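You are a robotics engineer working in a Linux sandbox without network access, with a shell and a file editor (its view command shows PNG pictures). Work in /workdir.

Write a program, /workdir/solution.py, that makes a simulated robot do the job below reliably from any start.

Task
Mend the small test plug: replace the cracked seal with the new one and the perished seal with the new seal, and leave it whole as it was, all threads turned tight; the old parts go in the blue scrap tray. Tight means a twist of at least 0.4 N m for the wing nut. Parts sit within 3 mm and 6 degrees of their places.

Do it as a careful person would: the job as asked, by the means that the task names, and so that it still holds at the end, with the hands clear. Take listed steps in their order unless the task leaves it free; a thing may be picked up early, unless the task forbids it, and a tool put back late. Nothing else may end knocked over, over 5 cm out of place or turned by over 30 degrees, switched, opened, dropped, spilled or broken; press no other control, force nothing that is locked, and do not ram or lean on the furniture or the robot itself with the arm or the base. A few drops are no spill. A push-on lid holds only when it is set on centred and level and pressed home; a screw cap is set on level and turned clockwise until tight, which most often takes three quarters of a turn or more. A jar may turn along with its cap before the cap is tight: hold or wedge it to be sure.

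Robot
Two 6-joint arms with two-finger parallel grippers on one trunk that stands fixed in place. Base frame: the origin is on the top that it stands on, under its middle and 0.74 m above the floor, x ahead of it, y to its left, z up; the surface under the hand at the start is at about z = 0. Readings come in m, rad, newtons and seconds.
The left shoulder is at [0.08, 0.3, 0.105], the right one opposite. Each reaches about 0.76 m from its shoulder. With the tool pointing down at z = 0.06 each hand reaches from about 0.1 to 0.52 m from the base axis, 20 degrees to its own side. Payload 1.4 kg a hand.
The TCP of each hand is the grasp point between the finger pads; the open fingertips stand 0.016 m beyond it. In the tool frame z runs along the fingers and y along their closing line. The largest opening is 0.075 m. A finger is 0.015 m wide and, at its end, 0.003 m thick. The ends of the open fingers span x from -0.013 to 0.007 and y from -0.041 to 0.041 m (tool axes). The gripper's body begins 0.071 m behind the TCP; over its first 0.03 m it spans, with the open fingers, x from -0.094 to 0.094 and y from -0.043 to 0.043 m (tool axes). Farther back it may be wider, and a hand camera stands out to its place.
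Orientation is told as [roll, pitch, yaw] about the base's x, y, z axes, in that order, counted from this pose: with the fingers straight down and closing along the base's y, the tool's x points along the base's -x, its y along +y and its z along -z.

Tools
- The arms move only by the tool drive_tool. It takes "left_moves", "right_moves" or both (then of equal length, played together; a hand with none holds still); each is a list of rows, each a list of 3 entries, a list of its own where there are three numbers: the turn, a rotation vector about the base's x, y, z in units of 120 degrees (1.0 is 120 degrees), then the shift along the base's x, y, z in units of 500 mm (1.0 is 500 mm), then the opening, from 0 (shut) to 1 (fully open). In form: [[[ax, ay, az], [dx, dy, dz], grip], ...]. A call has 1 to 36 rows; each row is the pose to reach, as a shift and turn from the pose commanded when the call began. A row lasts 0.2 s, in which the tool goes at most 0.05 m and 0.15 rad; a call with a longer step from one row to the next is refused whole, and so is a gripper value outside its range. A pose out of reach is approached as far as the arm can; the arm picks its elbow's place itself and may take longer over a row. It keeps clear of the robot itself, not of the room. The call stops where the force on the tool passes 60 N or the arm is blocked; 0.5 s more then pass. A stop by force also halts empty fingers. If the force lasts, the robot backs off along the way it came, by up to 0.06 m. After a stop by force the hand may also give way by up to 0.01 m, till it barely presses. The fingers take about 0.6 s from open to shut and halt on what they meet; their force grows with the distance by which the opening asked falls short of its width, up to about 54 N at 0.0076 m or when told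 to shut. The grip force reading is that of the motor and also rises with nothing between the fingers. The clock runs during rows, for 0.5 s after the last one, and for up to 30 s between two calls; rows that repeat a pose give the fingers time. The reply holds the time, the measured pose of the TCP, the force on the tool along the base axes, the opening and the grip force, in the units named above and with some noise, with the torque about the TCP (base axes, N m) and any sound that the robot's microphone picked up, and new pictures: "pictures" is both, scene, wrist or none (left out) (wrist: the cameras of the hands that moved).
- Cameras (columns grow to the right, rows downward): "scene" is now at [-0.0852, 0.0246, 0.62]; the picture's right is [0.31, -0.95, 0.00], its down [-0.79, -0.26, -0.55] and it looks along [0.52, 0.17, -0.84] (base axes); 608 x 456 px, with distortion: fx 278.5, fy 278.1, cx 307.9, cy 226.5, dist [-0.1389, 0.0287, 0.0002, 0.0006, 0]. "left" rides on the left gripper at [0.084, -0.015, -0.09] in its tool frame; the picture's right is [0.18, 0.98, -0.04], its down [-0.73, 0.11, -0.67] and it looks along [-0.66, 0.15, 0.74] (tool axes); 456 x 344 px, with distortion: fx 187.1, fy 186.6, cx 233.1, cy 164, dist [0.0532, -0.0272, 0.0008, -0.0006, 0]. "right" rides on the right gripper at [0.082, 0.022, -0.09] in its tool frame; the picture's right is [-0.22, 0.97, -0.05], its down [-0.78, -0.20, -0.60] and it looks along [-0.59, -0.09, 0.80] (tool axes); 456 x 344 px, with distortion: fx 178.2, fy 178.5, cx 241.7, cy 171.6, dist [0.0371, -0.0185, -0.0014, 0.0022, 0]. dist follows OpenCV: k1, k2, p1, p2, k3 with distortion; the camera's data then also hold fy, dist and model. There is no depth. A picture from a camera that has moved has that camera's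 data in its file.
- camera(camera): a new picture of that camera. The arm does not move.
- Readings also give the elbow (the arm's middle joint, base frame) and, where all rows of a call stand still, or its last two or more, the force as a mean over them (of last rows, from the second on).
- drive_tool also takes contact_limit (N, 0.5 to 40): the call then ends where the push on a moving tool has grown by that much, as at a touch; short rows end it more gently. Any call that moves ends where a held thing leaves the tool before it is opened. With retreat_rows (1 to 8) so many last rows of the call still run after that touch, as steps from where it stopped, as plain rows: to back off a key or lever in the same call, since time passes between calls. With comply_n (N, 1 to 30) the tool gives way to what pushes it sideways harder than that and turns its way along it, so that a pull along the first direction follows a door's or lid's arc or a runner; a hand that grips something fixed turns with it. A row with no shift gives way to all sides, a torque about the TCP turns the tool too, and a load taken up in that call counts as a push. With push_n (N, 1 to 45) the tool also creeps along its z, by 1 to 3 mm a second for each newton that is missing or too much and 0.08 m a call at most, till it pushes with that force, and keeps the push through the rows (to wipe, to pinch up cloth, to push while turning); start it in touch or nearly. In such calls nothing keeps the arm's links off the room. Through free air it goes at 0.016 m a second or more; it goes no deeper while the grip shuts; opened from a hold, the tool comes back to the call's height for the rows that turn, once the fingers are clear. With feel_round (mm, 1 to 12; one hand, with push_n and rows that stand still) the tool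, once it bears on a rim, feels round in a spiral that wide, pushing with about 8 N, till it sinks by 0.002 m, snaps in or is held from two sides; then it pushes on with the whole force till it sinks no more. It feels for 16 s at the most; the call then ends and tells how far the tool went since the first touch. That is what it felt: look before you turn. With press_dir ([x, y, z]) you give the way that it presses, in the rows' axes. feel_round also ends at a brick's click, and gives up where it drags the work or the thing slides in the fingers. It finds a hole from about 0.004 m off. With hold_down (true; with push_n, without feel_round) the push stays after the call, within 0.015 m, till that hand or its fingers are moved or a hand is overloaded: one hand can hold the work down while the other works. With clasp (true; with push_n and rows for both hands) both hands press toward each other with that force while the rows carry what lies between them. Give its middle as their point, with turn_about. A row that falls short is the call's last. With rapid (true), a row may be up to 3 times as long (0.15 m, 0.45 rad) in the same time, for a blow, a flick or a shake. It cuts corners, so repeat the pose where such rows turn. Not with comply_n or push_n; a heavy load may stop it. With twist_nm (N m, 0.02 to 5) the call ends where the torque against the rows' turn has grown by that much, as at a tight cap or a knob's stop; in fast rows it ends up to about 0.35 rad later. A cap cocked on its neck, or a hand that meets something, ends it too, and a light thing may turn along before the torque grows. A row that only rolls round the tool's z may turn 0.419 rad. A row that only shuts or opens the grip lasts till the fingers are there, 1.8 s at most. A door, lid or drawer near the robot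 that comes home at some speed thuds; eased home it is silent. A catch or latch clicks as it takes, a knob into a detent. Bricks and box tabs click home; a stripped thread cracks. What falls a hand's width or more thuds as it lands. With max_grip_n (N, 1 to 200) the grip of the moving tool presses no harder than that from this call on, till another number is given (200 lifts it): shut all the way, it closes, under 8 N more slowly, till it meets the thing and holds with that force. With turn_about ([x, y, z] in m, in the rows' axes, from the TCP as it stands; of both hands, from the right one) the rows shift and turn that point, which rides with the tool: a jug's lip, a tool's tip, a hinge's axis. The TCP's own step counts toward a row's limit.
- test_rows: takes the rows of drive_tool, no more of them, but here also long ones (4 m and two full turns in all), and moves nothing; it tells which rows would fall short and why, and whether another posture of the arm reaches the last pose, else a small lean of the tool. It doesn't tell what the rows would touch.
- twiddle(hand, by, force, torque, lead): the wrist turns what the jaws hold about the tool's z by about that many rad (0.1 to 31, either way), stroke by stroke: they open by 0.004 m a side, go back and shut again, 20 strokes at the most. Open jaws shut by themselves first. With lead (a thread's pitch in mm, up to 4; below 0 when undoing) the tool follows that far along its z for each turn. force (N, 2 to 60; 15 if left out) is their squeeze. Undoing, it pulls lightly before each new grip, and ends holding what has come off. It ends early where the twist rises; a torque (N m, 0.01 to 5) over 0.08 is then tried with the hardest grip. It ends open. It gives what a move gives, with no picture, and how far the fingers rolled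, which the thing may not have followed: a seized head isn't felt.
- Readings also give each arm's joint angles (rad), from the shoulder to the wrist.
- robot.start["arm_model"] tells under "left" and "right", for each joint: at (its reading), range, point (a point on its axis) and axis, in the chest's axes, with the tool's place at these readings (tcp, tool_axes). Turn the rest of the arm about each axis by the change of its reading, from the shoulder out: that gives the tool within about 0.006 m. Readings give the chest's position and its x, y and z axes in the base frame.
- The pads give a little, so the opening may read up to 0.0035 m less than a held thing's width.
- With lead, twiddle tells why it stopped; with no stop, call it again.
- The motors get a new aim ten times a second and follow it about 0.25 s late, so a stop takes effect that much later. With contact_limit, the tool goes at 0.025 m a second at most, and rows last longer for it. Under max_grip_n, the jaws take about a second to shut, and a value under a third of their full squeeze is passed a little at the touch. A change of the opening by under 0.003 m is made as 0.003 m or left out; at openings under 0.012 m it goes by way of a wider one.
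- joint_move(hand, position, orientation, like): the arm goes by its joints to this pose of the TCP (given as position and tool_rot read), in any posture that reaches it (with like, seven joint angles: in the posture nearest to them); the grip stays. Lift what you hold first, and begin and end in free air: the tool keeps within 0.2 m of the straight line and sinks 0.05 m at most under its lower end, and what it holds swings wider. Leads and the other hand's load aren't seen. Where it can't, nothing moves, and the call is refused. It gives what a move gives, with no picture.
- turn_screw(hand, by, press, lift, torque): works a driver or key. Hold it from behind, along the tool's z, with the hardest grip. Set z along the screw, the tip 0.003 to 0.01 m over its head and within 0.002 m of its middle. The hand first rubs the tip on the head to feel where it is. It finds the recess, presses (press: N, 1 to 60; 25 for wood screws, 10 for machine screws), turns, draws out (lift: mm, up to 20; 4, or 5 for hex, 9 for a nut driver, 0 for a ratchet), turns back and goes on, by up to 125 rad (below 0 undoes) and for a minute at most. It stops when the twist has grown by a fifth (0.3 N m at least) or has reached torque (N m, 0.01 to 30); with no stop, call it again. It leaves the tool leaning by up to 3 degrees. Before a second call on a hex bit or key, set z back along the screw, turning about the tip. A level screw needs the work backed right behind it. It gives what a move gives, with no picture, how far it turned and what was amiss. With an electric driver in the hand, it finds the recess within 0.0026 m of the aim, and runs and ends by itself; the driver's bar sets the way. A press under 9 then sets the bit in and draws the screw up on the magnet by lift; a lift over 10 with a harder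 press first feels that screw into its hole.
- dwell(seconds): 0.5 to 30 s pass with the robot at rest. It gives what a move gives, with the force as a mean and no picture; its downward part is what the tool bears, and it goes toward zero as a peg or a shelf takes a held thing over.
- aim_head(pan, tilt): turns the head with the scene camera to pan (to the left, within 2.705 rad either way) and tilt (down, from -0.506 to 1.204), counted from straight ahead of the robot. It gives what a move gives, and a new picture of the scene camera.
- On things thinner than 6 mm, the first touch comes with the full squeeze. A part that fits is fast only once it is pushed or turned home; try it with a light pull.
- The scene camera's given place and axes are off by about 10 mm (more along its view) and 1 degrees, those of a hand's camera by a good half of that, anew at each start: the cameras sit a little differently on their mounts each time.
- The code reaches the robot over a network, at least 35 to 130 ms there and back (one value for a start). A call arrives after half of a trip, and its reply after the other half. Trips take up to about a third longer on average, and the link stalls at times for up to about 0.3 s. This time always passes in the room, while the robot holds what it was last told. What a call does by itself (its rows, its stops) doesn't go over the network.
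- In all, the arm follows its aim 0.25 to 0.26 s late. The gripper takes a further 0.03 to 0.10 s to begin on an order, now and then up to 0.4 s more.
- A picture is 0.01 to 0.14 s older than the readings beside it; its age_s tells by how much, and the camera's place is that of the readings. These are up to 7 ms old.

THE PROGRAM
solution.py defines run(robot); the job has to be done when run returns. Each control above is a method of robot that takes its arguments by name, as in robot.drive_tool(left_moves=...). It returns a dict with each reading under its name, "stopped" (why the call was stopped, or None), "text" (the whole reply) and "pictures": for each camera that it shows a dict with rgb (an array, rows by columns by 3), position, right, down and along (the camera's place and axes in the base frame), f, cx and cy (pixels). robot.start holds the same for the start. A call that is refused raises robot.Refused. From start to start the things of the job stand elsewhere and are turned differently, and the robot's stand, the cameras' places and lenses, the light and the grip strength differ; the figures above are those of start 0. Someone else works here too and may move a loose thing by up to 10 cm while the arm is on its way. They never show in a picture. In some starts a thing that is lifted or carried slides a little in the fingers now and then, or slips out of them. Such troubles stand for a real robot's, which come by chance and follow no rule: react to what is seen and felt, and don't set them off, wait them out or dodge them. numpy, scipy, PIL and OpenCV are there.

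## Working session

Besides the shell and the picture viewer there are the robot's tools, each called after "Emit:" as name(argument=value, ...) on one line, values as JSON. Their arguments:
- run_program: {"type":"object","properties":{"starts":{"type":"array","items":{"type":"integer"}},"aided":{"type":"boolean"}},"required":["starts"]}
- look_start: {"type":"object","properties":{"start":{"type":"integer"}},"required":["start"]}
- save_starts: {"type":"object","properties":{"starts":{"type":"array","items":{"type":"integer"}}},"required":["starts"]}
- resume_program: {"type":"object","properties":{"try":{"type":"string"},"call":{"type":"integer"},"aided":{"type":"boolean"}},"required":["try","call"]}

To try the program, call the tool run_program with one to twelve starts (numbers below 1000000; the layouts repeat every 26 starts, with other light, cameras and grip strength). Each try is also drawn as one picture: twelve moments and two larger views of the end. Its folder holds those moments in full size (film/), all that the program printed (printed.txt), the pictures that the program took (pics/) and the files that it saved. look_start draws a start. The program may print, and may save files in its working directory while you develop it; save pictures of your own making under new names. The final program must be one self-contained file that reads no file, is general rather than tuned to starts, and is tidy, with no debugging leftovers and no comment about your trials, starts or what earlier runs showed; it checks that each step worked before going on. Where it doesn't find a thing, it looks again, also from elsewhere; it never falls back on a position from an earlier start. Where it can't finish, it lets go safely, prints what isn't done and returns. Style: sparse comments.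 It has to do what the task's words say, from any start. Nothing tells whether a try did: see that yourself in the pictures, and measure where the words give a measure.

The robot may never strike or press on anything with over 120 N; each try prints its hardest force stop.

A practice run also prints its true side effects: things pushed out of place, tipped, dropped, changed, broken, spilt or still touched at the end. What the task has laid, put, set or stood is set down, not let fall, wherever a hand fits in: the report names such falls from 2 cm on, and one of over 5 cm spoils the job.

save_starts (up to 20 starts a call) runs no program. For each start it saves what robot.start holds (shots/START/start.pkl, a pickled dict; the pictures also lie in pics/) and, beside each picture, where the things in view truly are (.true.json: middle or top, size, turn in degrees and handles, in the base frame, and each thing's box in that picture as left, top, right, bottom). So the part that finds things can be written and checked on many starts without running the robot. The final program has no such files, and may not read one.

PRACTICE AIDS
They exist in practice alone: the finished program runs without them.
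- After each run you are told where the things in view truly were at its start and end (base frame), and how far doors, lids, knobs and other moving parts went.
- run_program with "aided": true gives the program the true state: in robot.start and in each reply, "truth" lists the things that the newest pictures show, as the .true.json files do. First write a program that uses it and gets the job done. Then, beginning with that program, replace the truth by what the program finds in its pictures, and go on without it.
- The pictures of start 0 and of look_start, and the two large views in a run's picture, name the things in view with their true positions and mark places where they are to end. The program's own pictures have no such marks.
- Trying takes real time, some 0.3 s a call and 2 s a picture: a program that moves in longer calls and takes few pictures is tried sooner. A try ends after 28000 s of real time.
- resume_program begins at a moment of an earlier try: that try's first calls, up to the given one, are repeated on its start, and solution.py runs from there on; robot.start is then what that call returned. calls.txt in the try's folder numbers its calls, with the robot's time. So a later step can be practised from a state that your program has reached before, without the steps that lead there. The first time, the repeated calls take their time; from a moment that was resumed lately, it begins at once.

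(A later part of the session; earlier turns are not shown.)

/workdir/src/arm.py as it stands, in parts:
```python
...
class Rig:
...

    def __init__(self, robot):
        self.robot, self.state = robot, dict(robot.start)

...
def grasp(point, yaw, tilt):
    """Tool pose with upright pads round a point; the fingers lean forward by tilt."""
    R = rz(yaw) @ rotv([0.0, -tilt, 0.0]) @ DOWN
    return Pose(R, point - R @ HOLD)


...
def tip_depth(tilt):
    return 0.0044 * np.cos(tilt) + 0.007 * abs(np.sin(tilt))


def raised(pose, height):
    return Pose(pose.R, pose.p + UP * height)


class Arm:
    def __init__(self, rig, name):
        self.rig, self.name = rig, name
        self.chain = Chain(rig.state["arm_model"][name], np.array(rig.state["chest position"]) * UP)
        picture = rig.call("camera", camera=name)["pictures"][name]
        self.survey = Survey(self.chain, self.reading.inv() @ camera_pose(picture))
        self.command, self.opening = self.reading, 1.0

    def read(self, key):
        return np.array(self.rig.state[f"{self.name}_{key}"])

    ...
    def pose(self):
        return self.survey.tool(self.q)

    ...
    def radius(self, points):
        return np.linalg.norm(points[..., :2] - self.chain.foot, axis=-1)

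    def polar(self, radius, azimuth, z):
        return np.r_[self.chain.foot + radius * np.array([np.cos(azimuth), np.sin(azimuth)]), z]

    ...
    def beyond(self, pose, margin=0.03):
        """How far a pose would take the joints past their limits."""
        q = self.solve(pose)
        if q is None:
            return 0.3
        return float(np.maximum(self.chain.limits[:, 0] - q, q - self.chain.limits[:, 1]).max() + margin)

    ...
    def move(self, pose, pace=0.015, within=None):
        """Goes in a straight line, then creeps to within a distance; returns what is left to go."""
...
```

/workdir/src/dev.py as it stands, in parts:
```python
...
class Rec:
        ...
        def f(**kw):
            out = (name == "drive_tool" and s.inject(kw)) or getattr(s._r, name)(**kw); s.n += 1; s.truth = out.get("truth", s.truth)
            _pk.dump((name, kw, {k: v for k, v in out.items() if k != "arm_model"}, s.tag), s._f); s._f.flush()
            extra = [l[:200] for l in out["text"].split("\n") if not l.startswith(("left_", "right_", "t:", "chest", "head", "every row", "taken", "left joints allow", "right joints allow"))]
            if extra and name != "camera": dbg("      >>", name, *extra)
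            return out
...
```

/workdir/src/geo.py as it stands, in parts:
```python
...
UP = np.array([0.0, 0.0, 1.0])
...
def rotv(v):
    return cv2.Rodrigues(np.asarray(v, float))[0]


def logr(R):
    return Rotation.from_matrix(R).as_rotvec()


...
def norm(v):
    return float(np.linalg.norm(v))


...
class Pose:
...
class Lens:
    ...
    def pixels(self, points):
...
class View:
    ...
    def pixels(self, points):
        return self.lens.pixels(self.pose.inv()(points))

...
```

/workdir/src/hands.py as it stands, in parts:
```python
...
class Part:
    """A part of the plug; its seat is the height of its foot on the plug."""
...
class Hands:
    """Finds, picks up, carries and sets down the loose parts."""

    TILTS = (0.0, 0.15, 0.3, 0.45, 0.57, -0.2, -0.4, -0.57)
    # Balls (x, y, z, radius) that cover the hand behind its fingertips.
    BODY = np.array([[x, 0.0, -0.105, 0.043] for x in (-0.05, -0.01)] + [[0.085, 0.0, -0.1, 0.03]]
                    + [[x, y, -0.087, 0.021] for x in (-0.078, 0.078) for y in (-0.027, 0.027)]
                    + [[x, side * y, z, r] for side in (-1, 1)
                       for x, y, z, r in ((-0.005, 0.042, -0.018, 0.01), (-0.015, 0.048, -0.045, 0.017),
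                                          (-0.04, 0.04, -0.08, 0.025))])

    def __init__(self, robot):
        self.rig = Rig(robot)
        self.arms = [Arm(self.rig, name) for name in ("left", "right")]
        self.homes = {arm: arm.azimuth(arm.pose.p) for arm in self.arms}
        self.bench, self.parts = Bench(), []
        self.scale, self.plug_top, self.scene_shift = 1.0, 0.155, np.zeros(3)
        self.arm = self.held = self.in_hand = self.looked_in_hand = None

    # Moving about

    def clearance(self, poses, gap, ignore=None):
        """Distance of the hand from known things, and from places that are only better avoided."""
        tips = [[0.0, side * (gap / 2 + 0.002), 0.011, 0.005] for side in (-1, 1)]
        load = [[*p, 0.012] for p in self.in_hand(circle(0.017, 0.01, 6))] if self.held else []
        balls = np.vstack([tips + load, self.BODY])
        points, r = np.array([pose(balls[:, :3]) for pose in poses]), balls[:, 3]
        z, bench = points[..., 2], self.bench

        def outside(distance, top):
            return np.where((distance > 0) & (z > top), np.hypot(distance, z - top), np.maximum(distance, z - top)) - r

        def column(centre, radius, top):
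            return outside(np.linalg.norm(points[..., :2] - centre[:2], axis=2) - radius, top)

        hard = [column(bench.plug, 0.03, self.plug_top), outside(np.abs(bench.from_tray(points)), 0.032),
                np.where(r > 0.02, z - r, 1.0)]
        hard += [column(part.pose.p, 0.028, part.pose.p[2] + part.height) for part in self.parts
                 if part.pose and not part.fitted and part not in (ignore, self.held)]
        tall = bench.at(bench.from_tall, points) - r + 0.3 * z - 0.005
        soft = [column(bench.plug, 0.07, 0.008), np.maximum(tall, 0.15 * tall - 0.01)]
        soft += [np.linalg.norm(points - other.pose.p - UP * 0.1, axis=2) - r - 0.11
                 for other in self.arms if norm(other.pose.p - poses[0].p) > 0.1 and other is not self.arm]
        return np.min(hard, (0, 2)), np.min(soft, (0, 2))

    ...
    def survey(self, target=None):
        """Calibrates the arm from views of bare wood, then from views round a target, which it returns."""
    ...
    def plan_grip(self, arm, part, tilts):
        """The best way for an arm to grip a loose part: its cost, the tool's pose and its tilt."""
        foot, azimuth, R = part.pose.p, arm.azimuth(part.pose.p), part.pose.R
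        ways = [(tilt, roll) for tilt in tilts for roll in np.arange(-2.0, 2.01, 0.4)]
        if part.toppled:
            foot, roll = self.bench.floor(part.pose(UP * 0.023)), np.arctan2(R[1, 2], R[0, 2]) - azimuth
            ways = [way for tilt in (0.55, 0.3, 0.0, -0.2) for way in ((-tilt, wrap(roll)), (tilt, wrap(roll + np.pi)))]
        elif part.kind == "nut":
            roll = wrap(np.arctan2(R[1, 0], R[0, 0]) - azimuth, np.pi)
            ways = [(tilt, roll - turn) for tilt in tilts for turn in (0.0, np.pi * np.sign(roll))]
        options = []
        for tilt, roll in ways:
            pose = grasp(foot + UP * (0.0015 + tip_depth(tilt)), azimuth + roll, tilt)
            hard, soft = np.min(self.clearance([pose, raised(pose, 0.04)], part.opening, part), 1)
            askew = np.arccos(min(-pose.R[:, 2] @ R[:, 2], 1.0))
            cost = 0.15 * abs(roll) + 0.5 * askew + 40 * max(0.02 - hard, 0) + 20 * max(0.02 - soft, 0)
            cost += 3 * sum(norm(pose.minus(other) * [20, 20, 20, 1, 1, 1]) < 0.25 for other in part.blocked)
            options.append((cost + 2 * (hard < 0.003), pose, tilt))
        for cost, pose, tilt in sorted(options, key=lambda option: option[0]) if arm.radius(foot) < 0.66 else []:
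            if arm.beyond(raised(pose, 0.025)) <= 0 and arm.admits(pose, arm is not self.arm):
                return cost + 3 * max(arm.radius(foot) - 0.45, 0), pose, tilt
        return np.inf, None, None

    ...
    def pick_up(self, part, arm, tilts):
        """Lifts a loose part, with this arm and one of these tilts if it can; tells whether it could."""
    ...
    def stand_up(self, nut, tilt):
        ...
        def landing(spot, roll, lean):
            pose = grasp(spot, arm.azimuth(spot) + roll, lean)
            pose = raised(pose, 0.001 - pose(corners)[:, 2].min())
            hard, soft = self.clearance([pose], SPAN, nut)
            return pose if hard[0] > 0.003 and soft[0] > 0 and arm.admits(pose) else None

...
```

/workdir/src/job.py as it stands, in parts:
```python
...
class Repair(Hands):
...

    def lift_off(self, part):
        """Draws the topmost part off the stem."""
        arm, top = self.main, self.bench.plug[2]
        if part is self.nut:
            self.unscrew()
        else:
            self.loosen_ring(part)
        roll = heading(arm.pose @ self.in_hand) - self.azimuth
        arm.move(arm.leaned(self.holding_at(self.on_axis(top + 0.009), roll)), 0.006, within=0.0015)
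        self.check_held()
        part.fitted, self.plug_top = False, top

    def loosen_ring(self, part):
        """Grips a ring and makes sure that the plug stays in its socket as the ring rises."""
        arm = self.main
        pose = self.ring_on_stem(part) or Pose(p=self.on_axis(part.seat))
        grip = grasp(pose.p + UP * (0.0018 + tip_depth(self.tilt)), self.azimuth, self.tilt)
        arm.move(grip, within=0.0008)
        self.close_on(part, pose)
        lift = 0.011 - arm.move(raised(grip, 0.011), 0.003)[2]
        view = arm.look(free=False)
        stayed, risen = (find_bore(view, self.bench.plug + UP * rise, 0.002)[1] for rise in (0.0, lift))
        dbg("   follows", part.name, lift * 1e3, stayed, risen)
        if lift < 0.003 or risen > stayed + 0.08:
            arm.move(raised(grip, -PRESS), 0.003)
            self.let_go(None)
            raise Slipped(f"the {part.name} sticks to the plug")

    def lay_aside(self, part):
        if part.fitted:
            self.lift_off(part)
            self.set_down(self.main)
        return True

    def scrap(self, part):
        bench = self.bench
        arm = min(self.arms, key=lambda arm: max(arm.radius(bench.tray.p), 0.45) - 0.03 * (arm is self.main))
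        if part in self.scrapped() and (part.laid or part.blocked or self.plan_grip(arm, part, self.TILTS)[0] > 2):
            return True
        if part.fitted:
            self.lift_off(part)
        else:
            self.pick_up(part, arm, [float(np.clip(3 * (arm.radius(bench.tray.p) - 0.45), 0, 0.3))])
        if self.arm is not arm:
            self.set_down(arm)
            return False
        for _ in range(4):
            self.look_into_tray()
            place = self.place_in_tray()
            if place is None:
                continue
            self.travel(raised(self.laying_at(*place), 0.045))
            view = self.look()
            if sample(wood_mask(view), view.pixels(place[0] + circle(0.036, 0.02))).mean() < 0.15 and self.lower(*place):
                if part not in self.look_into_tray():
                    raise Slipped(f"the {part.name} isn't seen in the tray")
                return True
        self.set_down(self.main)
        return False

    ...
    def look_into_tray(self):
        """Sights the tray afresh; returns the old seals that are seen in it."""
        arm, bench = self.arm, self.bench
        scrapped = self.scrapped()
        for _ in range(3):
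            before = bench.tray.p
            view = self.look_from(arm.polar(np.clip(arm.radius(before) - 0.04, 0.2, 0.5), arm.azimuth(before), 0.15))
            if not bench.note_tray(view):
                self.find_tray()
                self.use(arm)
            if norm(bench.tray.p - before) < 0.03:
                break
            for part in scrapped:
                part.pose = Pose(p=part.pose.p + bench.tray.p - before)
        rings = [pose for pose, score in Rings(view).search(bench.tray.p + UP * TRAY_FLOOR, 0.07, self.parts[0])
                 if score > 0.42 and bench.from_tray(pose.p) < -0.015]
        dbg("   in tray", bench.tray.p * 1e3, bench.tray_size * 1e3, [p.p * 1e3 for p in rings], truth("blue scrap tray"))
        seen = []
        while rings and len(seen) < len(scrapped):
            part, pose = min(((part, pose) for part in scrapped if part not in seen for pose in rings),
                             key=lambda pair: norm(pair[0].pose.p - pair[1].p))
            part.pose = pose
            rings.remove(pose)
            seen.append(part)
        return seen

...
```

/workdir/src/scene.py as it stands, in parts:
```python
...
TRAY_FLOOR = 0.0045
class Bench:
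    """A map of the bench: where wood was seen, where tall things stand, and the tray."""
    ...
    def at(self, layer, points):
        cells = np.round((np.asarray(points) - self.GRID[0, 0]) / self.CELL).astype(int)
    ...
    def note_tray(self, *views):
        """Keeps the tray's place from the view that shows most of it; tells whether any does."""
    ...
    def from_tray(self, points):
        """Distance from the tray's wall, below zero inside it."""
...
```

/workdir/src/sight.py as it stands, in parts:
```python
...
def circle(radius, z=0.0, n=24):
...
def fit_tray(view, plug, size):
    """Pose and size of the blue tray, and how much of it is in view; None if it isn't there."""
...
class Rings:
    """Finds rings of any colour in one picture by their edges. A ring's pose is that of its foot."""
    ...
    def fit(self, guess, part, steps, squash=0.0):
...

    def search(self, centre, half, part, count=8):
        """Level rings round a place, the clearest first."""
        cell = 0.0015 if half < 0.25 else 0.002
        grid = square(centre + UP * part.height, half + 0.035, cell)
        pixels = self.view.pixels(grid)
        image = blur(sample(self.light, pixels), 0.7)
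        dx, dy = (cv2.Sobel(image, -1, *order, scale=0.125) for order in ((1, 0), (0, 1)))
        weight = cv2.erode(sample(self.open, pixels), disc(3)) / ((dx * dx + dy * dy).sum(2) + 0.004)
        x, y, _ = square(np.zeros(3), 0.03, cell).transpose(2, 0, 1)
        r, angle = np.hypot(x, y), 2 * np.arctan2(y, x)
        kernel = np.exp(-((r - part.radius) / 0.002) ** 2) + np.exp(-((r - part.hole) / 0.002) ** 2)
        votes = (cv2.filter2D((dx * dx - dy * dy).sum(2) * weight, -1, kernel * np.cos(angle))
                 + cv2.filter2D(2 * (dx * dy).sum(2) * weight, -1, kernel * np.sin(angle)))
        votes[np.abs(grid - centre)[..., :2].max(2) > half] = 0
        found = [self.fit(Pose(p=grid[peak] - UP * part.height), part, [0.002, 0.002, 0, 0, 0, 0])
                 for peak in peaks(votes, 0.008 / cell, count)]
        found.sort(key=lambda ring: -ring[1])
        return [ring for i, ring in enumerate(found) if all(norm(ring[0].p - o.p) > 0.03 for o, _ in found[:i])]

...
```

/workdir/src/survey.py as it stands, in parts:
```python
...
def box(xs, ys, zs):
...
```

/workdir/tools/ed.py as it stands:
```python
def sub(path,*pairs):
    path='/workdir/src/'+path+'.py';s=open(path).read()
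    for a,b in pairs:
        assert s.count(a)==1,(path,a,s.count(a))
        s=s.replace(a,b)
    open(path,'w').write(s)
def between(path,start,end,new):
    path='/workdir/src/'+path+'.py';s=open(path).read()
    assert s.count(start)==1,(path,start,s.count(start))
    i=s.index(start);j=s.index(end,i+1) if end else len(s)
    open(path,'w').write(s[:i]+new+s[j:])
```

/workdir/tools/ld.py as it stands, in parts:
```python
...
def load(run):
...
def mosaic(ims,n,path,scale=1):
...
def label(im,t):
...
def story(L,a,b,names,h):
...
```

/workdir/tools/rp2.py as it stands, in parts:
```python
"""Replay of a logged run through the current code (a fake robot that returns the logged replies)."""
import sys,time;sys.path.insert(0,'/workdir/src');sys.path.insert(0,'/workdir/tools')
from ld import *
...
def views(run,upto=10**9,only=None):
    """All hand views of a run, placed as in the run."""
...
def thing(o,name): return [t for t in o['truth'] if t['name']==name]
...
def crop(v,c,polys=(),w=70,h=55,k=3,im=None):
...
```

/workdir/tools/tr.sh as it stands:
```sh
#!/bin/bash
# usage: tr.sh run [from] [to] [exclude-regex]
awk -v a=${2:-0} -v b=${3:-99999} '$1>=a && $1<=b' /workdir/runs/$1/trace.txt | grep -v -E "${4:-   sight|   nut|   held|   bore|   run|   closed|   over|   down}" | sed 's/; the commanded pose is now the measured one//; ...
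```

```bash
cd /workdir && python3 tools/moves.py 022_start24 022_start25 022_start2 022_start8 | cut -c1-170; n=$(grep -m1 "STEP scrap cracked" runs/022_start22/trace.txt | cut -d' ' -f1); W=130 bash tools/tr.sh 022_start22 $n $((n+230)) "   bore|   held|   nut|test_rows|closed|spot|follows|left the tool" | head -50; W=130 bash tools/tr.sh 022_start8 470 545 "   bore|   held|   nut|test_rows|closed|spot|follows" | tail -12
```

```text
022_start24 724 725 blue scrap tray [12.  1.  0.] drive_tool 2 [0.3381, 0.2979, 0.0377] [0.019, 0.853, 1.872] 0.0749 ['put_on wing nut']
022_start24 749 750 blue scrap tray [2. 1. 0.] drive_tool 1 [0.3195, 0.3158, 0.0596] [-0.012, 0.012, 0.381] 0.0209 ['put_on wing nut']
022_start24 800 801 blue scrap tray [17.  1.  0.] drive_tool 3 [0.4284, 0.3044, 0.0421] [0.024, -0.361, -0.644] 0.0468 ['put_on wing nut']
022_start24 803 804 blue scrap tray [-6. -1.  0.] drive_tool 9 [0.4269, 0.3046, 0.0842] [0.019, -0.358, -0.648] 0.0472 ['put_on wing nut']
022_start25 775 776 blue scrap tray [11. -1.  0.] drive_tool 2 [0.3744, 0.3114, 0.0236] [0.059, 0.784, 1.536] 0.0751 ['put_on wing nut']
022_start2 669 670 leaflet [ 2. -1.  0.] drive_tool 3 [0.4663, -0.0008, 0.0517] [-0.007, -0.293, -0.686] 0.075 ['put_on wing nut']
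022_start2 735 736 leaflet [ 5. -3.  0.] drive_tool 3 [0.4654, 0.0014, 0.0418] [-0.009, -0.278, -0.69] 0.075 ['put_on wing nut']
022_start2 1108 1109 leaflet [ 4. -3.  0.] drive_tool 3 [0.4632, -0.003, 0.039] [-0.002, -0.27, -0.721] 0.075 ['put_on wing nut']
022_start8 274 275 blue scrap tray [-3. -3.  0.] drive_tool 2 [0.5571, -0.0279, 0.0257] [0.239, -0.187, -0.927] 0.0563 ['scrap perished seal']
022_start8 365 366 blue scrap tray [3. 2. 0.] drive_tool 8 [0.5349, -0.0088, 0.0288] [0.145, -0.328, -0.176] 0.0406 ['scrap cracked seal']
022_start8 372 373 blue scrap tray [ 1. -4.  0.] drive_tool 2 [0.5341, -0.0081, 0.0224] [0.148, -0.33, -0.171] 0.0566 ['scrap cracked seal']
022_start8 373 374 blue scrap tray [-3. -1.  0.] drive_tool 6 [0.5346, -0.0081, 0.0609] [0.258, -0.436, -0.211] 0.0566 ['scrap cracked seal']
593 sight yellow spacer [ 339.5 -200.25 0. ] 0.695 new seal 0.975 -0.119
593 STEP scrap cracked seal
598 on stem cracked seal [0.49 0.4 0.44 0.39] 0 old seal [ 1.57 -2.17]
617 in tray [253.51 125.81 0. ] [155.88 120.62] [array([256.26, 93.31, 4.5 ])] [([0.275, 0.121, 0.01], -84.0, 0)]
656 tray [44. 20. 6.] 1.4 2.12 0.0
663 >> drive_tool the right forearm leant on something, up to 10 N
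664 >> drive_tool the right forearm leant on something, up to 12 N
   (+2)
667 DROP cracked seal [0.252, 0.1132, 0.137] [([0.237, 0.155, 0.022], None, None)]
670 SLIPPED the cracked seal isn't in the hand [([0.237, 0.155, 0.022], None, None)]
676 on stem cracked seal [0.39 0.54 0.33 0.21] 1 plate [-0.3 -0.6]
690 on stem cracked seal [0.4 0.53 0.34 0.27] 1 plate [ 0. -0.67]
   (+1)
704 sight cracked seal [407.89 578.36 4.5 ] 0.562 old seal 1.0 0.861
704 sight cracked seal [499.39 585.86 4.5 ] 0.559 new seal 1.0 1.039
   (+91)
773 pick cracked seal left [208.64 167.11 4.5 ] 0.576 0.0 -0.8
782 sight cracked seal [576.39 2.36 4.5 ] 0.564 new seal 0.001 0.736
782 sight cracked seal [611.64 -8.14 4.5 ] 0.546 new seal 0.005 0.799
472 sight cracked seal [976.51 144.32 4.5 ] 0.598 spacer 0.664 0.583
472 sight cracked seal [962.01 282.57 4.5 ] 0.587 spacer 0.625 0.648
   (+45)
489 pick cracked seal left [553.26 58.57 4.5 ] 1.032 0.45 0.404
494 sight cracked seal [647.01 89.32 4.5 ] 0.455 plate 0.277 0.512
494 sight cracked seal [681.76 47.32 4.5 ] 0.454 plate 0.167 0.577
```

```bash
cd /workdir && grep -c "leant" runs/01[4-9]*/trace.txt runs/02*/trace.txt | grep -v ":0"; grep -h "leant" runs/01[4-9]*/trace.txt runs/02*/trace.txt | cut -c1-120 | head -20;  W=150 bash tools/tr.sh 022_start8 225 385 "   bore|   held|   nut|test_rows|closed|spot|follows|sight" ; python3 - <<'E'
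import sys;sys.path.insert(0,'tools')
from ld import *
L=load('022_start8')
h='right' if 'right_moves' in L[366][1] else 'left'
story(L,362,376,['cracked seal','blue scrap tray'],h)
ns=[n for n in range(255,385) if L[n][0]=='camera' and any(t['name']=='blue scrap tray' for t in L[n][2]['truth'])]
print(ns)
ns=[n for n in ns if 260<n<283 or n>350]
ims=[label(list(L[n][2]['pictures'].values())[0]['rgb'],n) for n in ns[:8]]
mosaic(ims,4,'view/a.png')
E
```

```text
runs/022_start22/trace.txt:4
663       >> drive_tool the right forearm leant on something, up to 10 N
664       >> drive_tool the right forearm leant on something, up to 12 N
665       >> drive_tool the right forearm leant on something, up to 12 N
666       >> drive_tool the right forearm leant on something, up to 4 N
242 STEP scrap perished seal
247 on stem perished seal [0.6 0.43 0.48 0.38] 0 old seal [-1.12 -0.6 ]
251 >> drive_tool stopped in row 2 (right hand): the held thing left the tool
260 SLID perished seal [0.32 0. 2.61] [-0. 0. -0.]
264 in tray [596.51 22.33 0. ] [163. 117.25] [] [([0.583, 0.009, 0.014], -140.0, 0)]
265 tray [-44. -10. 6.] -1.4 2.516 0.308
280 in tray [593.65 18.62 0. ] [163.75 120.25] [array([582.65, 0.87, 4.5 ])] [([0.58, 0.006, 0.014], -140.0, 0)]
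280 STEP lay_aside yellow spacer
285 on stem yellow spacer [0.56 0.41 0.5 0.34] 0 old seal [-0.22 0.23]
294 DROP yellow spacer [0.3467, -0.0691, 0.1129] [([0.343, -0.06, 0.071], -114.0, 0)]
295 SLIPPED the held thing left the tool [([0.343, -0.06, 0.071], -114.0, 0)]
298 SLIPPED the yellow spacer isn't in the hand [([0.343, -0.06, 0.071], -114.0, 0)]
306 on stem yellow spacer [0.56 0.4 0.49 0.37] 0 old seal [-0.52 0.3 ]
311 on stem yellow spacer [0.57 0.41 0.49 0.35] 0 old seal [-0.52 -0.3 ]
316 DROP yellow spacer [0.3461, -0.0714, 0.0866] [([0.344, -0.06, 0.071], -114.0, 0)]
323 SLID yellow spacer [0.4 0. 2.21] [ 0. 0. -0.]
334 STEP scrap cracked seal
339 on stem cracked seal [0.52 0.45 0.43 0.3 ] 0 old seal [-2.25 -1.57]
345 >> drive_tool stopped in row 2 (right hand): the held thing left the tool
358 in tray [594.39 20. 0. ] [163.75 120.25] [array([569.14, -5. , 4.5 ])] [([0.58, 0.006, 0.014], -140.0, 0)]
359 tray [-44. 20. 6.] -0.7 6.574 0.308
378 in tray [593.42 14.82 0. ] [163.38 121. ] [array([584.67, -0.18, 4.5 ])] [([0.581, 0.003, 0.014], -139.0, 0)]
378 SLIPPED the cracked seal isn't seen in the tray [([0.543, -0.002, 0.016], None, None)]
384 on stem cracked seal [0.43 0.55 0.35 0.3 ] 1 plate [-0.22 -0.15]
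362 drive 1 [0.5328, -0.0093, 0.066] [0.255, -0.427, -0.212] 0.0406 4.9 [0.6, 0.5, 0.5] ([0.538, -0.001, 0.061], None, None) ([0.58, 0.006, 0.014], -140.0, 0) 
363 camer 0 ([0.538, -0.001, 0.061], None, None) ([0.58, 0.006, 0.014], -140.0, 0) 
364 drive 1 [0.5328, -0.0093, 0.066] [0.255, -0.427, -0.212] 0.0406 5.4 [-0.5, -0.5, 0.1] ([0.538, -0.001, 0.061], None, None) ([0.58, 0.006, 0.014], -140.0, 0) 
365 camer 0 ([0.538, -0.001, 0.061], None, None) ([0.58, 0.006, 0.014], -140.0, 0) 
366 drive 8 [0.5349, -0.0088, 0.0288] [0.145, -0.328, -0.176] 0.0406 4.8 [-1.8, -1.7, 0.0] ([0.547, 0.004, 0.019], None, None) ([0.583, 0.008, 0.014], -140.0, 0) 
367 drive 1 [0.5354, -0.0084, 0.0273] [0.147, -0.33, -0.178] 0.0406 5.3 [-2.7, -1.7, 1.3] ([0.547, 0.004, 0.018], None, None) ([0.584, 0.009, 0.014], -140.0, 0) 
368 drive 1 [0.5357, -0.0079, 0.0251] [0.152, -0.331, -0.173] 0.0406 5.1 [0.5, 0.6, 3.0] ([0.547, 0.004, 0.016], None, None) ([0.584, 0.009, 0.014], -140.0, 0) 
369 drive 1 [0.5356, -0.0076, 0.0249] [0.152, -0.335, -0.174] 0.0406 4.9 [1.7, 1.2, 3.7] ([0.546, 0.004, 0.016], None, None) ([0.584, 0.009, 0.014], -140.0, 0) 
370 drive 1 [0.5346, -0.0081, 0.025] [0.148, -0.333, -0.173] 0.0406 5.0 [-3.1, -1.6, 2.1] ([0.546, 0.004, 0.017], None, None) ([0.584, 0.009, 0.014], -140.0, 0) 
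371 drive 2 [0.5335, -0.0088, 0.0211] [0.145, -0.324, -0.171] 0.0448 0.6 [1.8, 1.1, 2.4] ([0.544, 0.002, 0.016], None, None) ([0.584, 0.009, 0.014], -140.0, 0) 
372 drive 2 [0.5335, -0.0085, 0.0214] [0.145, -0.326, -0.171] 0.0476 0.1 [1.0, -0.1, 2.4] ([0.545, 0.002, 0.016], None, None) ([0.584, 0.008, 0.014], -140.0, 0) 
373 drive 2 [0.5341, -0.0081, 0.0224] [0.148, -0.33, -0.171] 0.0566 0.0 [-0.3, 0.2, 2.9] ([0.545, -0.001, 0.016], None, None) ([0.584, 0.004, 0.014], -139.0, 0) 
374 drive 6 [0.5346, -0.0081, 0.0609] [0.258, -0.436, -0.211] 0.0566 0.2 [4.7, 3.3, 0.5] ([0.543, -0.002, 0.016], None, None) ([0.581, 0.003, 0.014], -139.0, 0) 
[257, 260, 264, 269, 271, 280, 285, 291, 294, 298, 306, 311, 316, 320, 323, 328, 334, 339, 348, 351, 354, 358, 363, 365, 378, 384]
```

View /workdir/view/a.png

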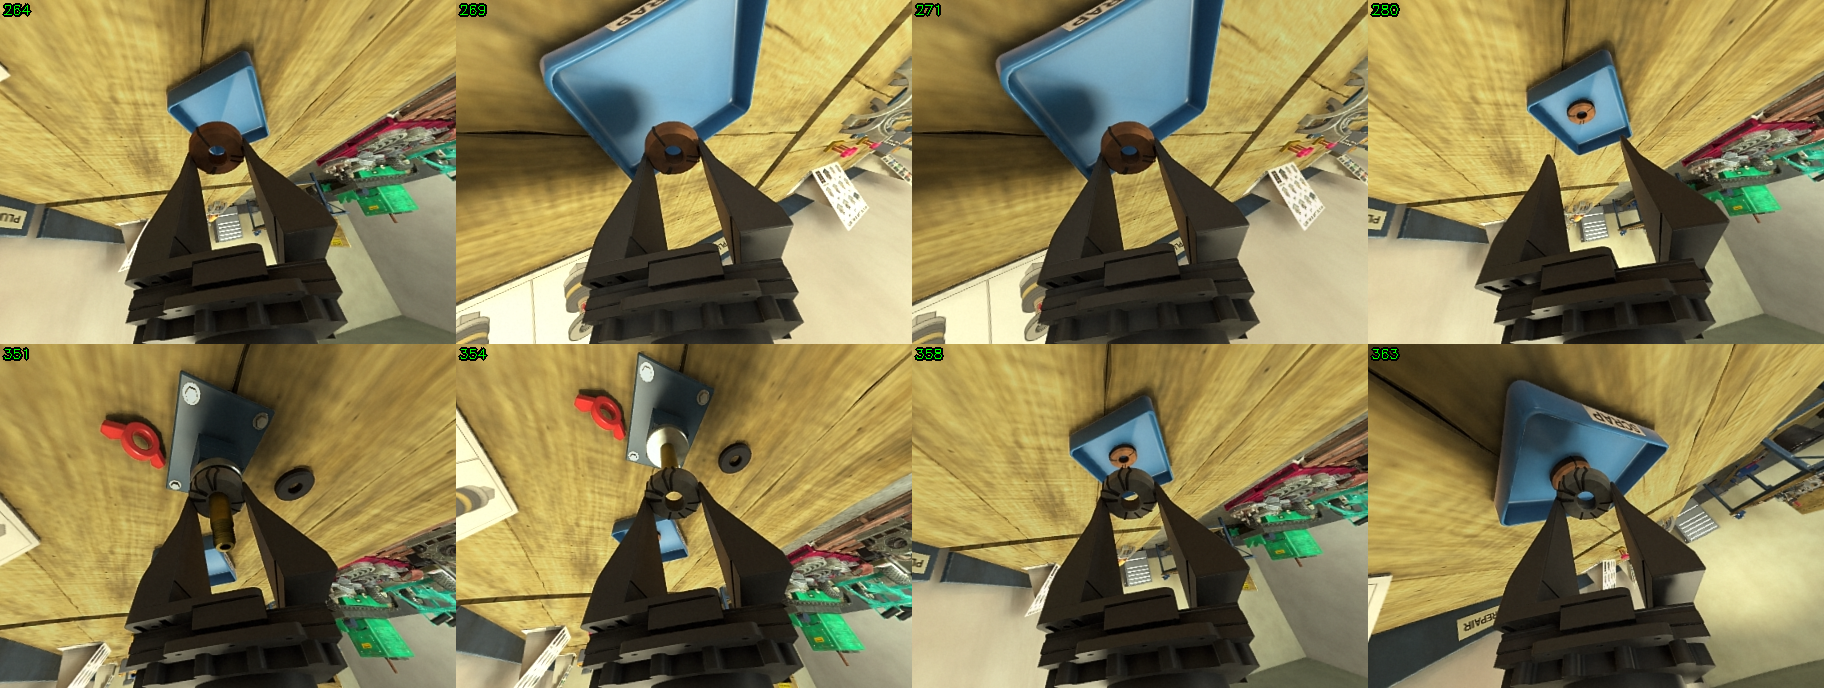

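```bash
cd /workdir && grep -E " stem | stock " runs/022_start8/trace.txt | head -2; cat > /tmp/a.py <<'E'
import sys;sys.path.insert(0,'tools')
from rp2 import *
ns=[264,269,280,358,363,378]
L,S,V=views('022_start8',380,ns)
ims=[]
for n in ns:
    v=V[n];f=fit_tray(v,np.array([.344,-.061,.123]),np.array([.163,.118]))
    print(n,v.agreed,v.pose.p*1e3,f and (f[0].p*1e3,logr(f[0].R)[2]*57.3,f[1]*1e3,f[2]))
    if f:
        P=[(f[0](box((-.5,.5),(-.5,.5),(z,))*[*f[1],.03]),c) for z,c in((0,(255,0,0)),(1,(0,255,0)))]
        ims.append(label(crop(v,[228,120],P,w=150,h=120,k=2),n))
mosaic(ims,3,'view/a.png')
a=Arm.__new__(Arm);a.survey=S['right'];a.chain=a.survey.chain
for t in (0,.15,.3,.45,.6,.75):
    print(t,[round(max(r for r in np.arange(.3,.75,.005) if a.beyond(grasp(a.polar(r,.3,z),.3,t))<=0),3) for z in (.015,.06)])
print(thing(L[264][2],'blue scrap tray'))
E
python3 /tmp/a.py
```

```text
43 stem (array([ 0.35, -0.06,  0.11]), 5.858256228933057) [354.4  -56.09  96.56] 0.61
43 stock right 0.928 0.12 [-2.1, 2.0500000000000003] [606.4  12.3   0. ]
264 165 [386.39 -96.38 207.71] (array([592.01,  20.83,   0.  ]), 41.829, array([157. , 119.5]), 0.9953704)
269 111 [485.43  42.11 154.28] (array([592.9 ,  13.55,   0.  ]), 38.96400000000001, array([166.75, 117.25]), 0.9259259)
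280 134 [383.93 -90.07 205.69] (array([592.15,  17.12,   0.  ]), 40.96950000000002, array([159.25, 122.5 ]), 1.0)
358 159 [379.77 -89.77 210.29] (array([590.64,  17.  ,   0.  ]), 41.829, array([157. , 122.5]), 1.0)
363 52 [429.08  12.24 124.57] (array([591.26,  15.31,   0.  ]), 40.39650000000001, array([165.25, 118.  ]), 0.9264564)
378 153 [384.12 -90.18 207.73] (array([593.42,  14.82,   0.  ]), 41.829, array([162.25, 122.5 ]), 1.0)
0 [0.45, 0.42]
0.15 [0.5, 0.475]
0.3 [0.54, 0.52]
0.45 [0.58, 0.565]
0.6 [0.62, 0.605]
0.75 [0.66, 0.645]
[{'name': 'blue scrap tray', 'centre': [0.583, 0.009, 0.014], 'size': [0.17, 0.124, 0.031], 'yaw': -140.0, 'tilt': 0, 'foot_top_z': [-0.001, 0.03]}]
```

View /workdir/view/a.png

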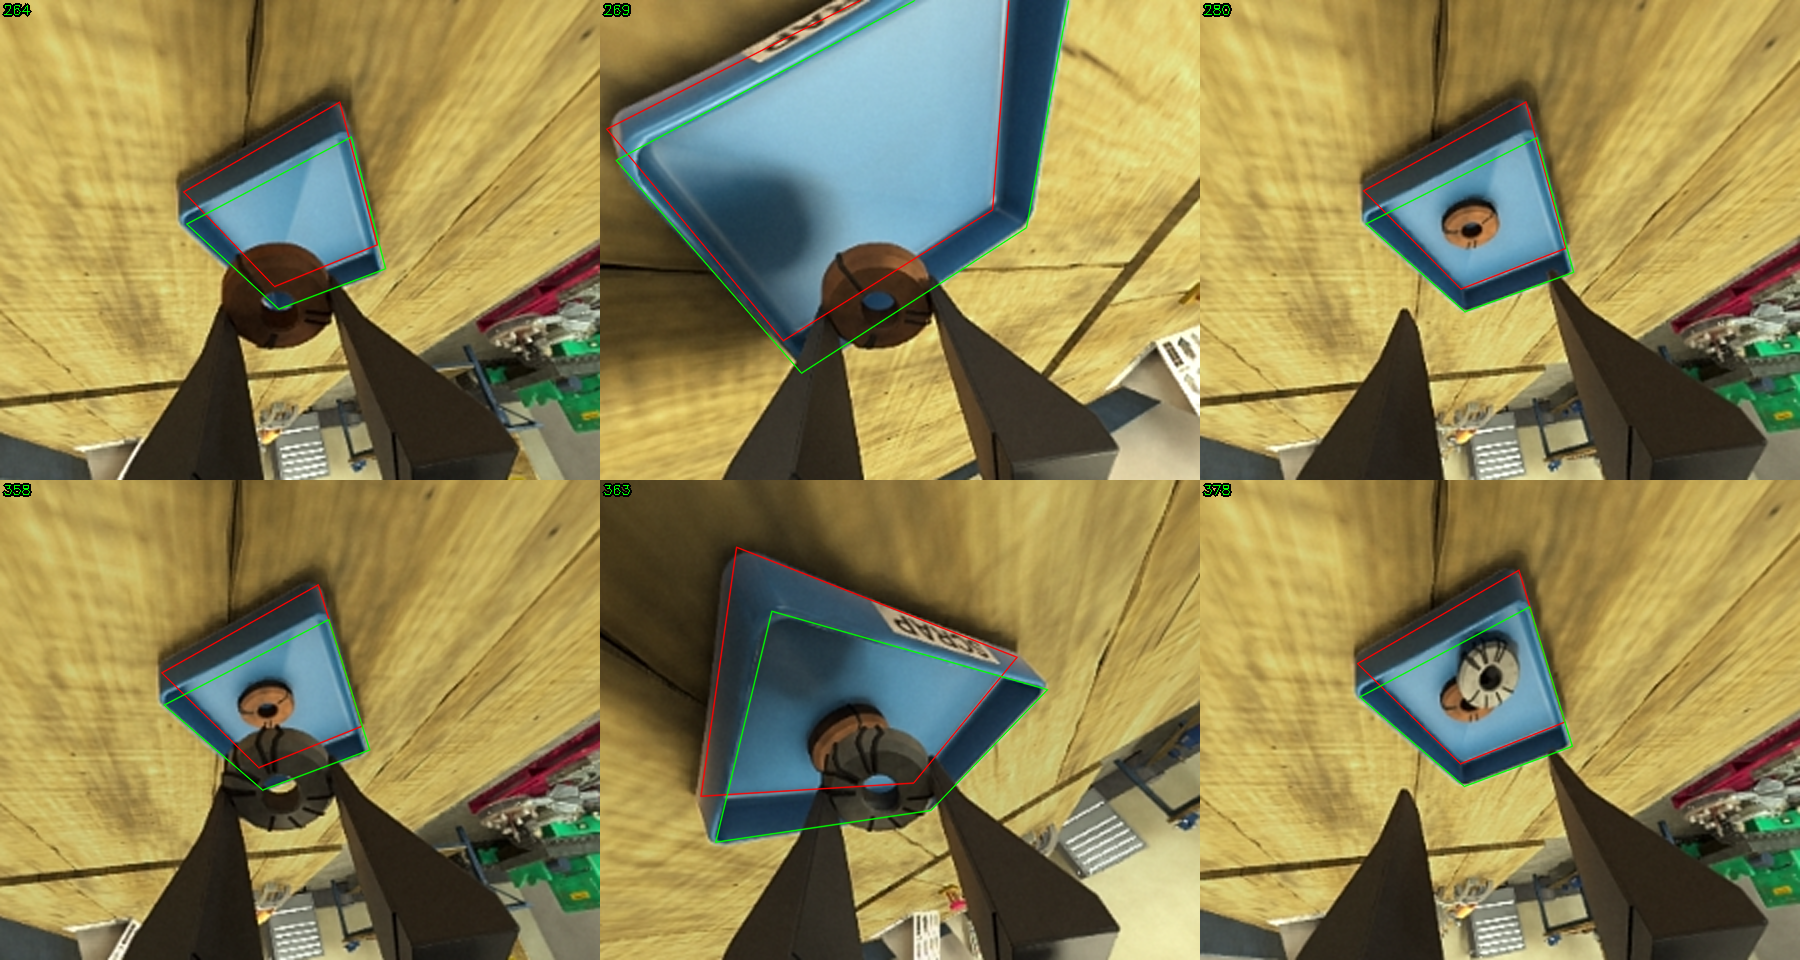

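```bash
cd /workdir && python3 - <<'E'
import sys;sys.path.insert(0,'tools')
from ld import *
L=load('022_start22')[:700]
story(L,657,668,['cracked seal'],'right')
for n in (658,663,664,666): print(L[n][2]['right_joint angles'],L[n][2]['right_elbow'],L[n][2]['left_position'],L[n][2]['left_tool_rot'],L[n][2]['left_ft_force'])
pickle.dump(L,open('/tmp/l22.pkl','wb'))
print(L[663][2]['text'][-600:])
E
ls runs/022_start22/film; grep -n "" runs/022_start22/calls.txt | sed -n '662,665p' | cut -c1-200
```

```text
658 drive 12 [0.2417, 0.178, 0.077] [-0.211, -0.103, 2.641] 0.0418 5.3 [1.6, 4.7, 0.9] ([0.253, 0.162, 0.052], None, None) 
659 drive 1 [0.2416, 0.1775, 0.0758] [-0.208, -0.105, 2.641] 0.0418 4.8 [0.1, -0.5, -1.1] ([0.253, 0.162, 0.052], None, None) 
660 camer 0 ([0.253, 0.162, 0.052], None, None) 
661 drive 1 [0.2416, 0.1775, 0.0758] [-0.208, -0.105, 2.641] 0.0418 5.0 [0.4, 1.0, 0.5] ([0.253, 0.162, 0.052], None, None) 
662 camer 0 ([0.253, 0.162, 0.052], None, None) 
663 drive 8 [0.2439, 0.1853, 0.0549] [-0.119, -0.096, 2.634] 0.0418 4.9 [-1.7, -4.4, 0.4] ([0.256, 0.168, 0.034], None, None) 
664 drive 1 [0.2425, 0.1856, 0.0506] [-0.105, -0.092, 2.639] 0.0418 5.7 [-1.1, -5.5, 1.0] ([0.256, 0.168, 0.03], None, None) 
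665 drive 1 [0.2403, 0.1822, 0.0396] [-0.075, -0.087, 2.637] 0.0418 5.2 [0.1, 0.4, 0.1] ([0.253, 0.164, 0.018], None, None) 
666 drive 6 [0.237, 0.1786, 0.0663] [-0.213, -0.108, 2.65] 0.0418 5.1 [2.0, 5.4, 0.6] ([0.248, 0.163, 0.041], None, None) 
[1.274, 0.827, 0.0, 0.857, 1.229, 1.515, -1.351] [0.123, -0.0949, 0.284] [0.2774, 0.299, 0.1877] [-0.002, -0.075, 0.002] [0.7, -0.6, 0.3]
[1.269, 1.056, 0.0, 0.508, 1.442, 1.501, -1.354] [0.1341, -0.0621, 0.2349] [0.2881, 0.3216, 0.1876] [0.105, -0.12, 0.005] [2.1, 8.7, -2.9]
[1.272, 1.093, 0.0, 0.452, 1.475, 1.503, -1.358] [0.1351, -0.0569, 0.2259] [0.2898, 0.3235, 0.1876] [0.114, -0.127, 0.005] [1.3, 10.1, -3.3]
[1.281, 0.813, 0.0, 0.927, 1.171, 1.51, -1.349] [0.1201, -0.0971, 0.287] [0.2809, 0.3042, 0.1873] [0.021, -0.091, -0.003] [0.8, -0.2, -0.2]
57, 1.674, -0.012]
left_elbow: [0.059, 0.3, 0.3681]
right_position: [0.2439, 0.1853, 0.0549]
right_tool_rot: [-0.119, -0.096, 2.634]
right_ft_force: [-1.7, -4.4, 0.4]
right_torque: [0.02, -0.05, 0.0]
right_finger_gap: 0.0418
right_finger_force: 4.9
right_joint angles: [1.269, 1.056, 0.0, 0.508, 1.442, 1.501, -1.354]
right_elbow: [0.1341, -0.0621, 0.2349]
right joints allow a turn about the tool's z of: [0.0, -0.698]
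the right forearm leant on something, up to 10 N
chest position: [0.0, -0.0, 0.1049]
chest axes: [[1.0, 0.0, 0.0], [0.0, 1.0, 0.0], [0.0, 0.0, 1.0]]
head pan, tilt: [-0.499, 0.998]
00_0s.png
01_647s.png
02_1519s.png
03_2043s.png
04_2667s.png
05_3017s.png
06_3377s.png
07_3629s.png
08_3853s.png
09_3926s.png
10_4060s.png
11_4207s.png
662:662 749.3 s test_rows
663:663 752.5 s drive_tool
664:664 753.2 s drive_tool
665:665 753.3 s camera
```

```bash
cd /workdir && cat > /tmp/e.py <<'E'
import sys;sys.path.insert(0,'/workdir/tools')
from ed import *
between('hands','    # Balls (x, y, z, radius)','    def __init__(self, robot)','''    # Balls (x, y, z, radius) that cover the hand behind its fingertips.
    BODY = np.array([[-0.05, 0, -0.105, 0.043], [-0.01, 0, -0.105, 0.043], [0.085, 0, -0.1, 0.03], [0, 0, -0.19, 0.05]]
                    + [[x, y, -0.087, 0.021] for x in (-0.078, 0.078) for y in (-0.027, 0.027)]
                    + [[x, side * y, z, r] for side in (-1, 1)
                       for x, y, z, r in ((-0.005, 0.042, -0.018, 0.01), (-0.015, 0.048, -0.045, 0.017),
                                          (-0.04, 0.04, -0.08, 0.025))])

''')
sub('hands',('np.where(r > 0.02, z - r, 1.0)]','np.where(r > 0.02, 5 * (z - r), 1.0)]'),
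('''        soft += [np.linalg.norm(points - other.pose.p - UP * 0.1, axis=2) - r - 0.11
                 for other in self.arms if norm(other.pose.p - poses[0].p) > 0.1 and other is not self.arm]
''',''),
('''        tall = bench.at(''','''        hard += [np.linalg.norm(points - other.pose(-0.1 * UP), axis=2) - r - 0.1
                 for other in self.arms if other not in (self.arm, arm)]
        tall = bench.at('''),
('def clearance(self, poses, gap, ignore=None):','def clearance(self, poses, gap, ignore=None, arm=None):'),
('part.opening, part), 1)','part.opening, part, arm), 1)'),
('if hard[0] > 0.003 and soft[0] > 0 and','if hard[0] > 0.015 and soft[0] > 0 and'))
sub('job',('''    def lift_off(self, part):''','''    def lift_off(self, part, tilt=0.0):'''),
('self.loosen_ring(part)\n','self.loosen_ring(part, max(tilt, self.tilt))\n'),
('def loosen_ring(self, part):','def loosen_ring(self, part, tilt):'),
('''        grip = grasp(pose.p + UP * (0.0018 + tip_depth(self.tilt)), self.azimuth, self.tilt)
        arm.move(grip, within=0.0008)
''','''        grip = grasp(pose.p + UP * (0.0018 + tip_depth(tilt)), self.azimuth, tilt)
        if tilt > self.tilt:
            arm.move(raised(grip, 0.03))
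        arm.move(grip, within=0.0008)
'''),
('max(arm.radius(bench.tray.p), 0.45) - 0.03 * (arm is self.main))\n','max(arm.radius(bench.tray.p), 0.4) - 0.03 * (arm is self.main))\n        tilt = float(np.clip(3 * (arm.radius(bench.tray.p) - 0.45), 0, 0.42))\n'),
('''            self.lift_off(part)
        else:
            self.pick_up(part, arm, [float(np.clip(3 * (arm.radius(bench.tray.p) - 0.45), 0, 0.3))])
''','''            self.lift_off(part, tilt * (arm is self.main))
        else:
            self.pick_up(part, arm, [tilt])
'''),
('''        rings = [pose for pose, score in Rings(view).search(bench.tray.p + UP * TRAY_FLOOR, 0.07, self.parts[0])
                 if score > 0.42 and bench.from_tray(pose.p) < -0.015]
''','''        found = Rings(view).search(bench.tray.p + UP * TRAY_FLOOR, 0.08, self.parts[0], level=False)
        rings = [pose for pose, score in found if score > 0.42 and bench.from_tray(pose.p) < -0.012]
'''))
sub('sight',('''    def search(self, centre, half, part, count=8):
        """Level rings round a place, the clearest first."""''','''    def search(self, centre, half, part, count=8, level=True):
        """Rings round a place, the clearest first."""'''),
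('''        found.sort(key=lambda ring: -ring[1])
''','''        if not level:
            found += [self.fit_leaning(pose, part) for pose, _ in found[:4]]
        found.sort(key=lambda ring: -ring[1])
'''),
('''    def search(self, centre''','''    def fit_leaning(self, level, part):
        """Fits a ring that may lie propped on something, where a level one seemed to be."""
        nearer = (self.view.pose.p - level.p) * 0.009 / (self.view.pose.p[2] - level.p[2])
        fits = [self.fit(Pose(rotv(lean), level.p + nearer), part, [0.002, 0.002, 0.001, 0.1, 0.1, 0])
                for lean in circle(0.35, n=4)]
        pose, score = max(fits, key=lambda fit: fit[1])
        return pose, score - 0.07

    def search(self, centre'''))
E
python3 /tmp/e.py; cat > /tmp/a.py <<'E'
import sys;sys.path.insert(0,'tools')
from rp2 import *
import re,time
ims=[]
for run,last in (('022_start8',380),('022_start22',790),('021_start22',640),('021_start23',700),('022_start2',620)):
    T=open(f'runs/{run}/trace.txt').read().split('\n')
    scale=float([l for l in T if ' stock ' in l][0].split()[3])
    ns=[int(l.split()[0]) for l in T if 'in tray' in l and int(l.split()[0])<=last][-2:]
    ns+=sorted({int(l.split()[0]) for l in T if 'sight cracked' in l and int(l.split()[0])<=last})[-1:]
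    L,S,V=views(run,last,ns);del L
    for n in ns:
        v=V[n];b=Bench();b.plug=np.array([0,0,.1])
        if not b.note_tray(v): continue
        part=Part('a','old seal',0,scale);t=time.time()
        F=[(p,s) for p,s in Rings(v).search(b.tray.p+UP*TRAY_FLOOR,.08,part,level=False) if s>.36]
        print(run,n,round(time.time()-t,1),[(p.p*1e3,round(s,2),round(np.degrees(np.arccos(min(p.R[2,2],1)))),round(float(b.from_tray(p.p))*1e3)) for p,s in F])
        ims.append(label(crop(v,v.pixels(b.tray.p),[(p(circle(part.radius,part.height)),(0,255,0) if s>.42 else (255,0,0)) for p,s in F],w=80,h=60,k=2),f'{run} {n}'))
mosaic(ims,5,'view/a.png')
E
python3 /tmp/a.py
```

```text
022_start8 358 0.7 [(array([582.39,   0.75,   4.5 ]), 0.76, 0, -54), (array([601.24,  78.89,  12.68]), 0.52, 33, -21), (array([676.89,  16.5 ,   4.5 ]), 0.44, 0, -2), (array([620.44,  47.7 ,  17.08]), 0.4, 47, -37)]
022_start8 378 0.6 [(array([549.02,   2.67,  16.66]), 0.59, 19, -40), (array([583.42,   1.32,   4.5 ]), 0.57, 0, -57), (array([648.67,  23.82,   4.5 ]), 0.39, 0, -30)]
022_start22 560 0.7 [(array([256.46,  93.28,   4.5 ]), 0.65, 0, -47), (array([296.49,  86.09,  13.84]), 0.61, 58, -22), (array([215.56, 175.59,  11.4 ]), 0.58, 50, -25)]
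022_start22 617 0.6 [(array([256.27,  93.3 ,   4.5 ]), 0.66, 0, -47), (array([205.77, 190.3 ,   4.5 ]), 0.41, 0, -8), (array([305.14,  76.18,  14.95]), 0.38, 18, -15), (array([324.27, 182.05,   4.5 ]), 0.36, 0, 18)]
022_start22 790 0.7 [(array([271.9 ,  92.44,   4.5 ]), 0.65, 0, -52), (array([325.05,  96.36,  12.77]), 0.59, 71, -8), (array([227.15, 144.69,   4.5 ]), 0.45, 0, -19), (array([237.9 ,  49.69,   4.5 ]), 0.4, 0, -13)]
021_start22 424 0.7 [(array([254.64,  97.9 ,   4.5 ]), 0.66, 0, -52), (array([205.64, 189.4 ,   4.5 ]), 0.39, 0, -10), (array([311.39,  75.9 ,   4.5 ]), 0.38, 0, -9)]
021_start22 513 0.7 [(array([255.04,  98.13,   4.5 ]), 0.67, 0, -52), (array([206.29, 189.88,   4.5 ]), 0.4, 0, -12), (array([246.79, 200.38,   4.5 ]), 0.38, 0, -7), (array([306.04,  74.88,   4.5 ]), 0.37, 0, -13)]
021_start22 575 0.6 [(array([254.81,  97.98,   4.5 ]), 0.64, 0, -54), (array([232.06, 131.73,   4.5 ]), 0.57, 0, -38), (array([221.81,  58.48,   4.5 ]), 0.38, 0, -19), (array([291.31,  67.98,   4.5 ]), 0.38, 0, -20)]
021_start23 466 0.6 [(array([251.  , 189.25,   4.5 ]), 0.38, 0, -21), (array([210.  , 165.75,   4.5 ]), 0.36, 0, -17)]
021_start23 616 0.6 [(array([240.52, 301.6 ,  15.15]), 0.75, 65, -7), (array([224.28, 212.91,   4.5 ]), 0.69, 0, -52)]
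021_start23 649 0.6 [(array([237.28, 217.65,   4.5 ]), 0.68, 0, -50), (array([245.28, 271.4 ,   4.5 ]), 0.58, 0, -30), (array([228.53, 306.15,   4.5 ]), 0.42, 0, -25), (array([290.78, 214.4 ,   4.5 ]), 0.41, 0, -15), (array([161.28, 274.65,   4.5 ]), 0.39, 0, -9)]
022_start2 351 0.7 [(array([598.93, 283.76,   4.5 ]), 0.73, 0, -48), (array([650.24, 355.31,  11.57]), 0.58, 46, -26), (array([632.84, 390.65,  16.69]), 0.52, 33, -7), (array([616.18, 237.26,   4.5 ]), 0.42, 0, -10)]
022_start2 371 0.6 [(array([597.63, 282.34,   4.5 ]), 0.73, 0, -48), (array([636.63, 334.84,   4.5 ]), 0.7, 0, -46), (array([616.13, 237.59,   4.5 ]), 0.42, 0, -7)]
```

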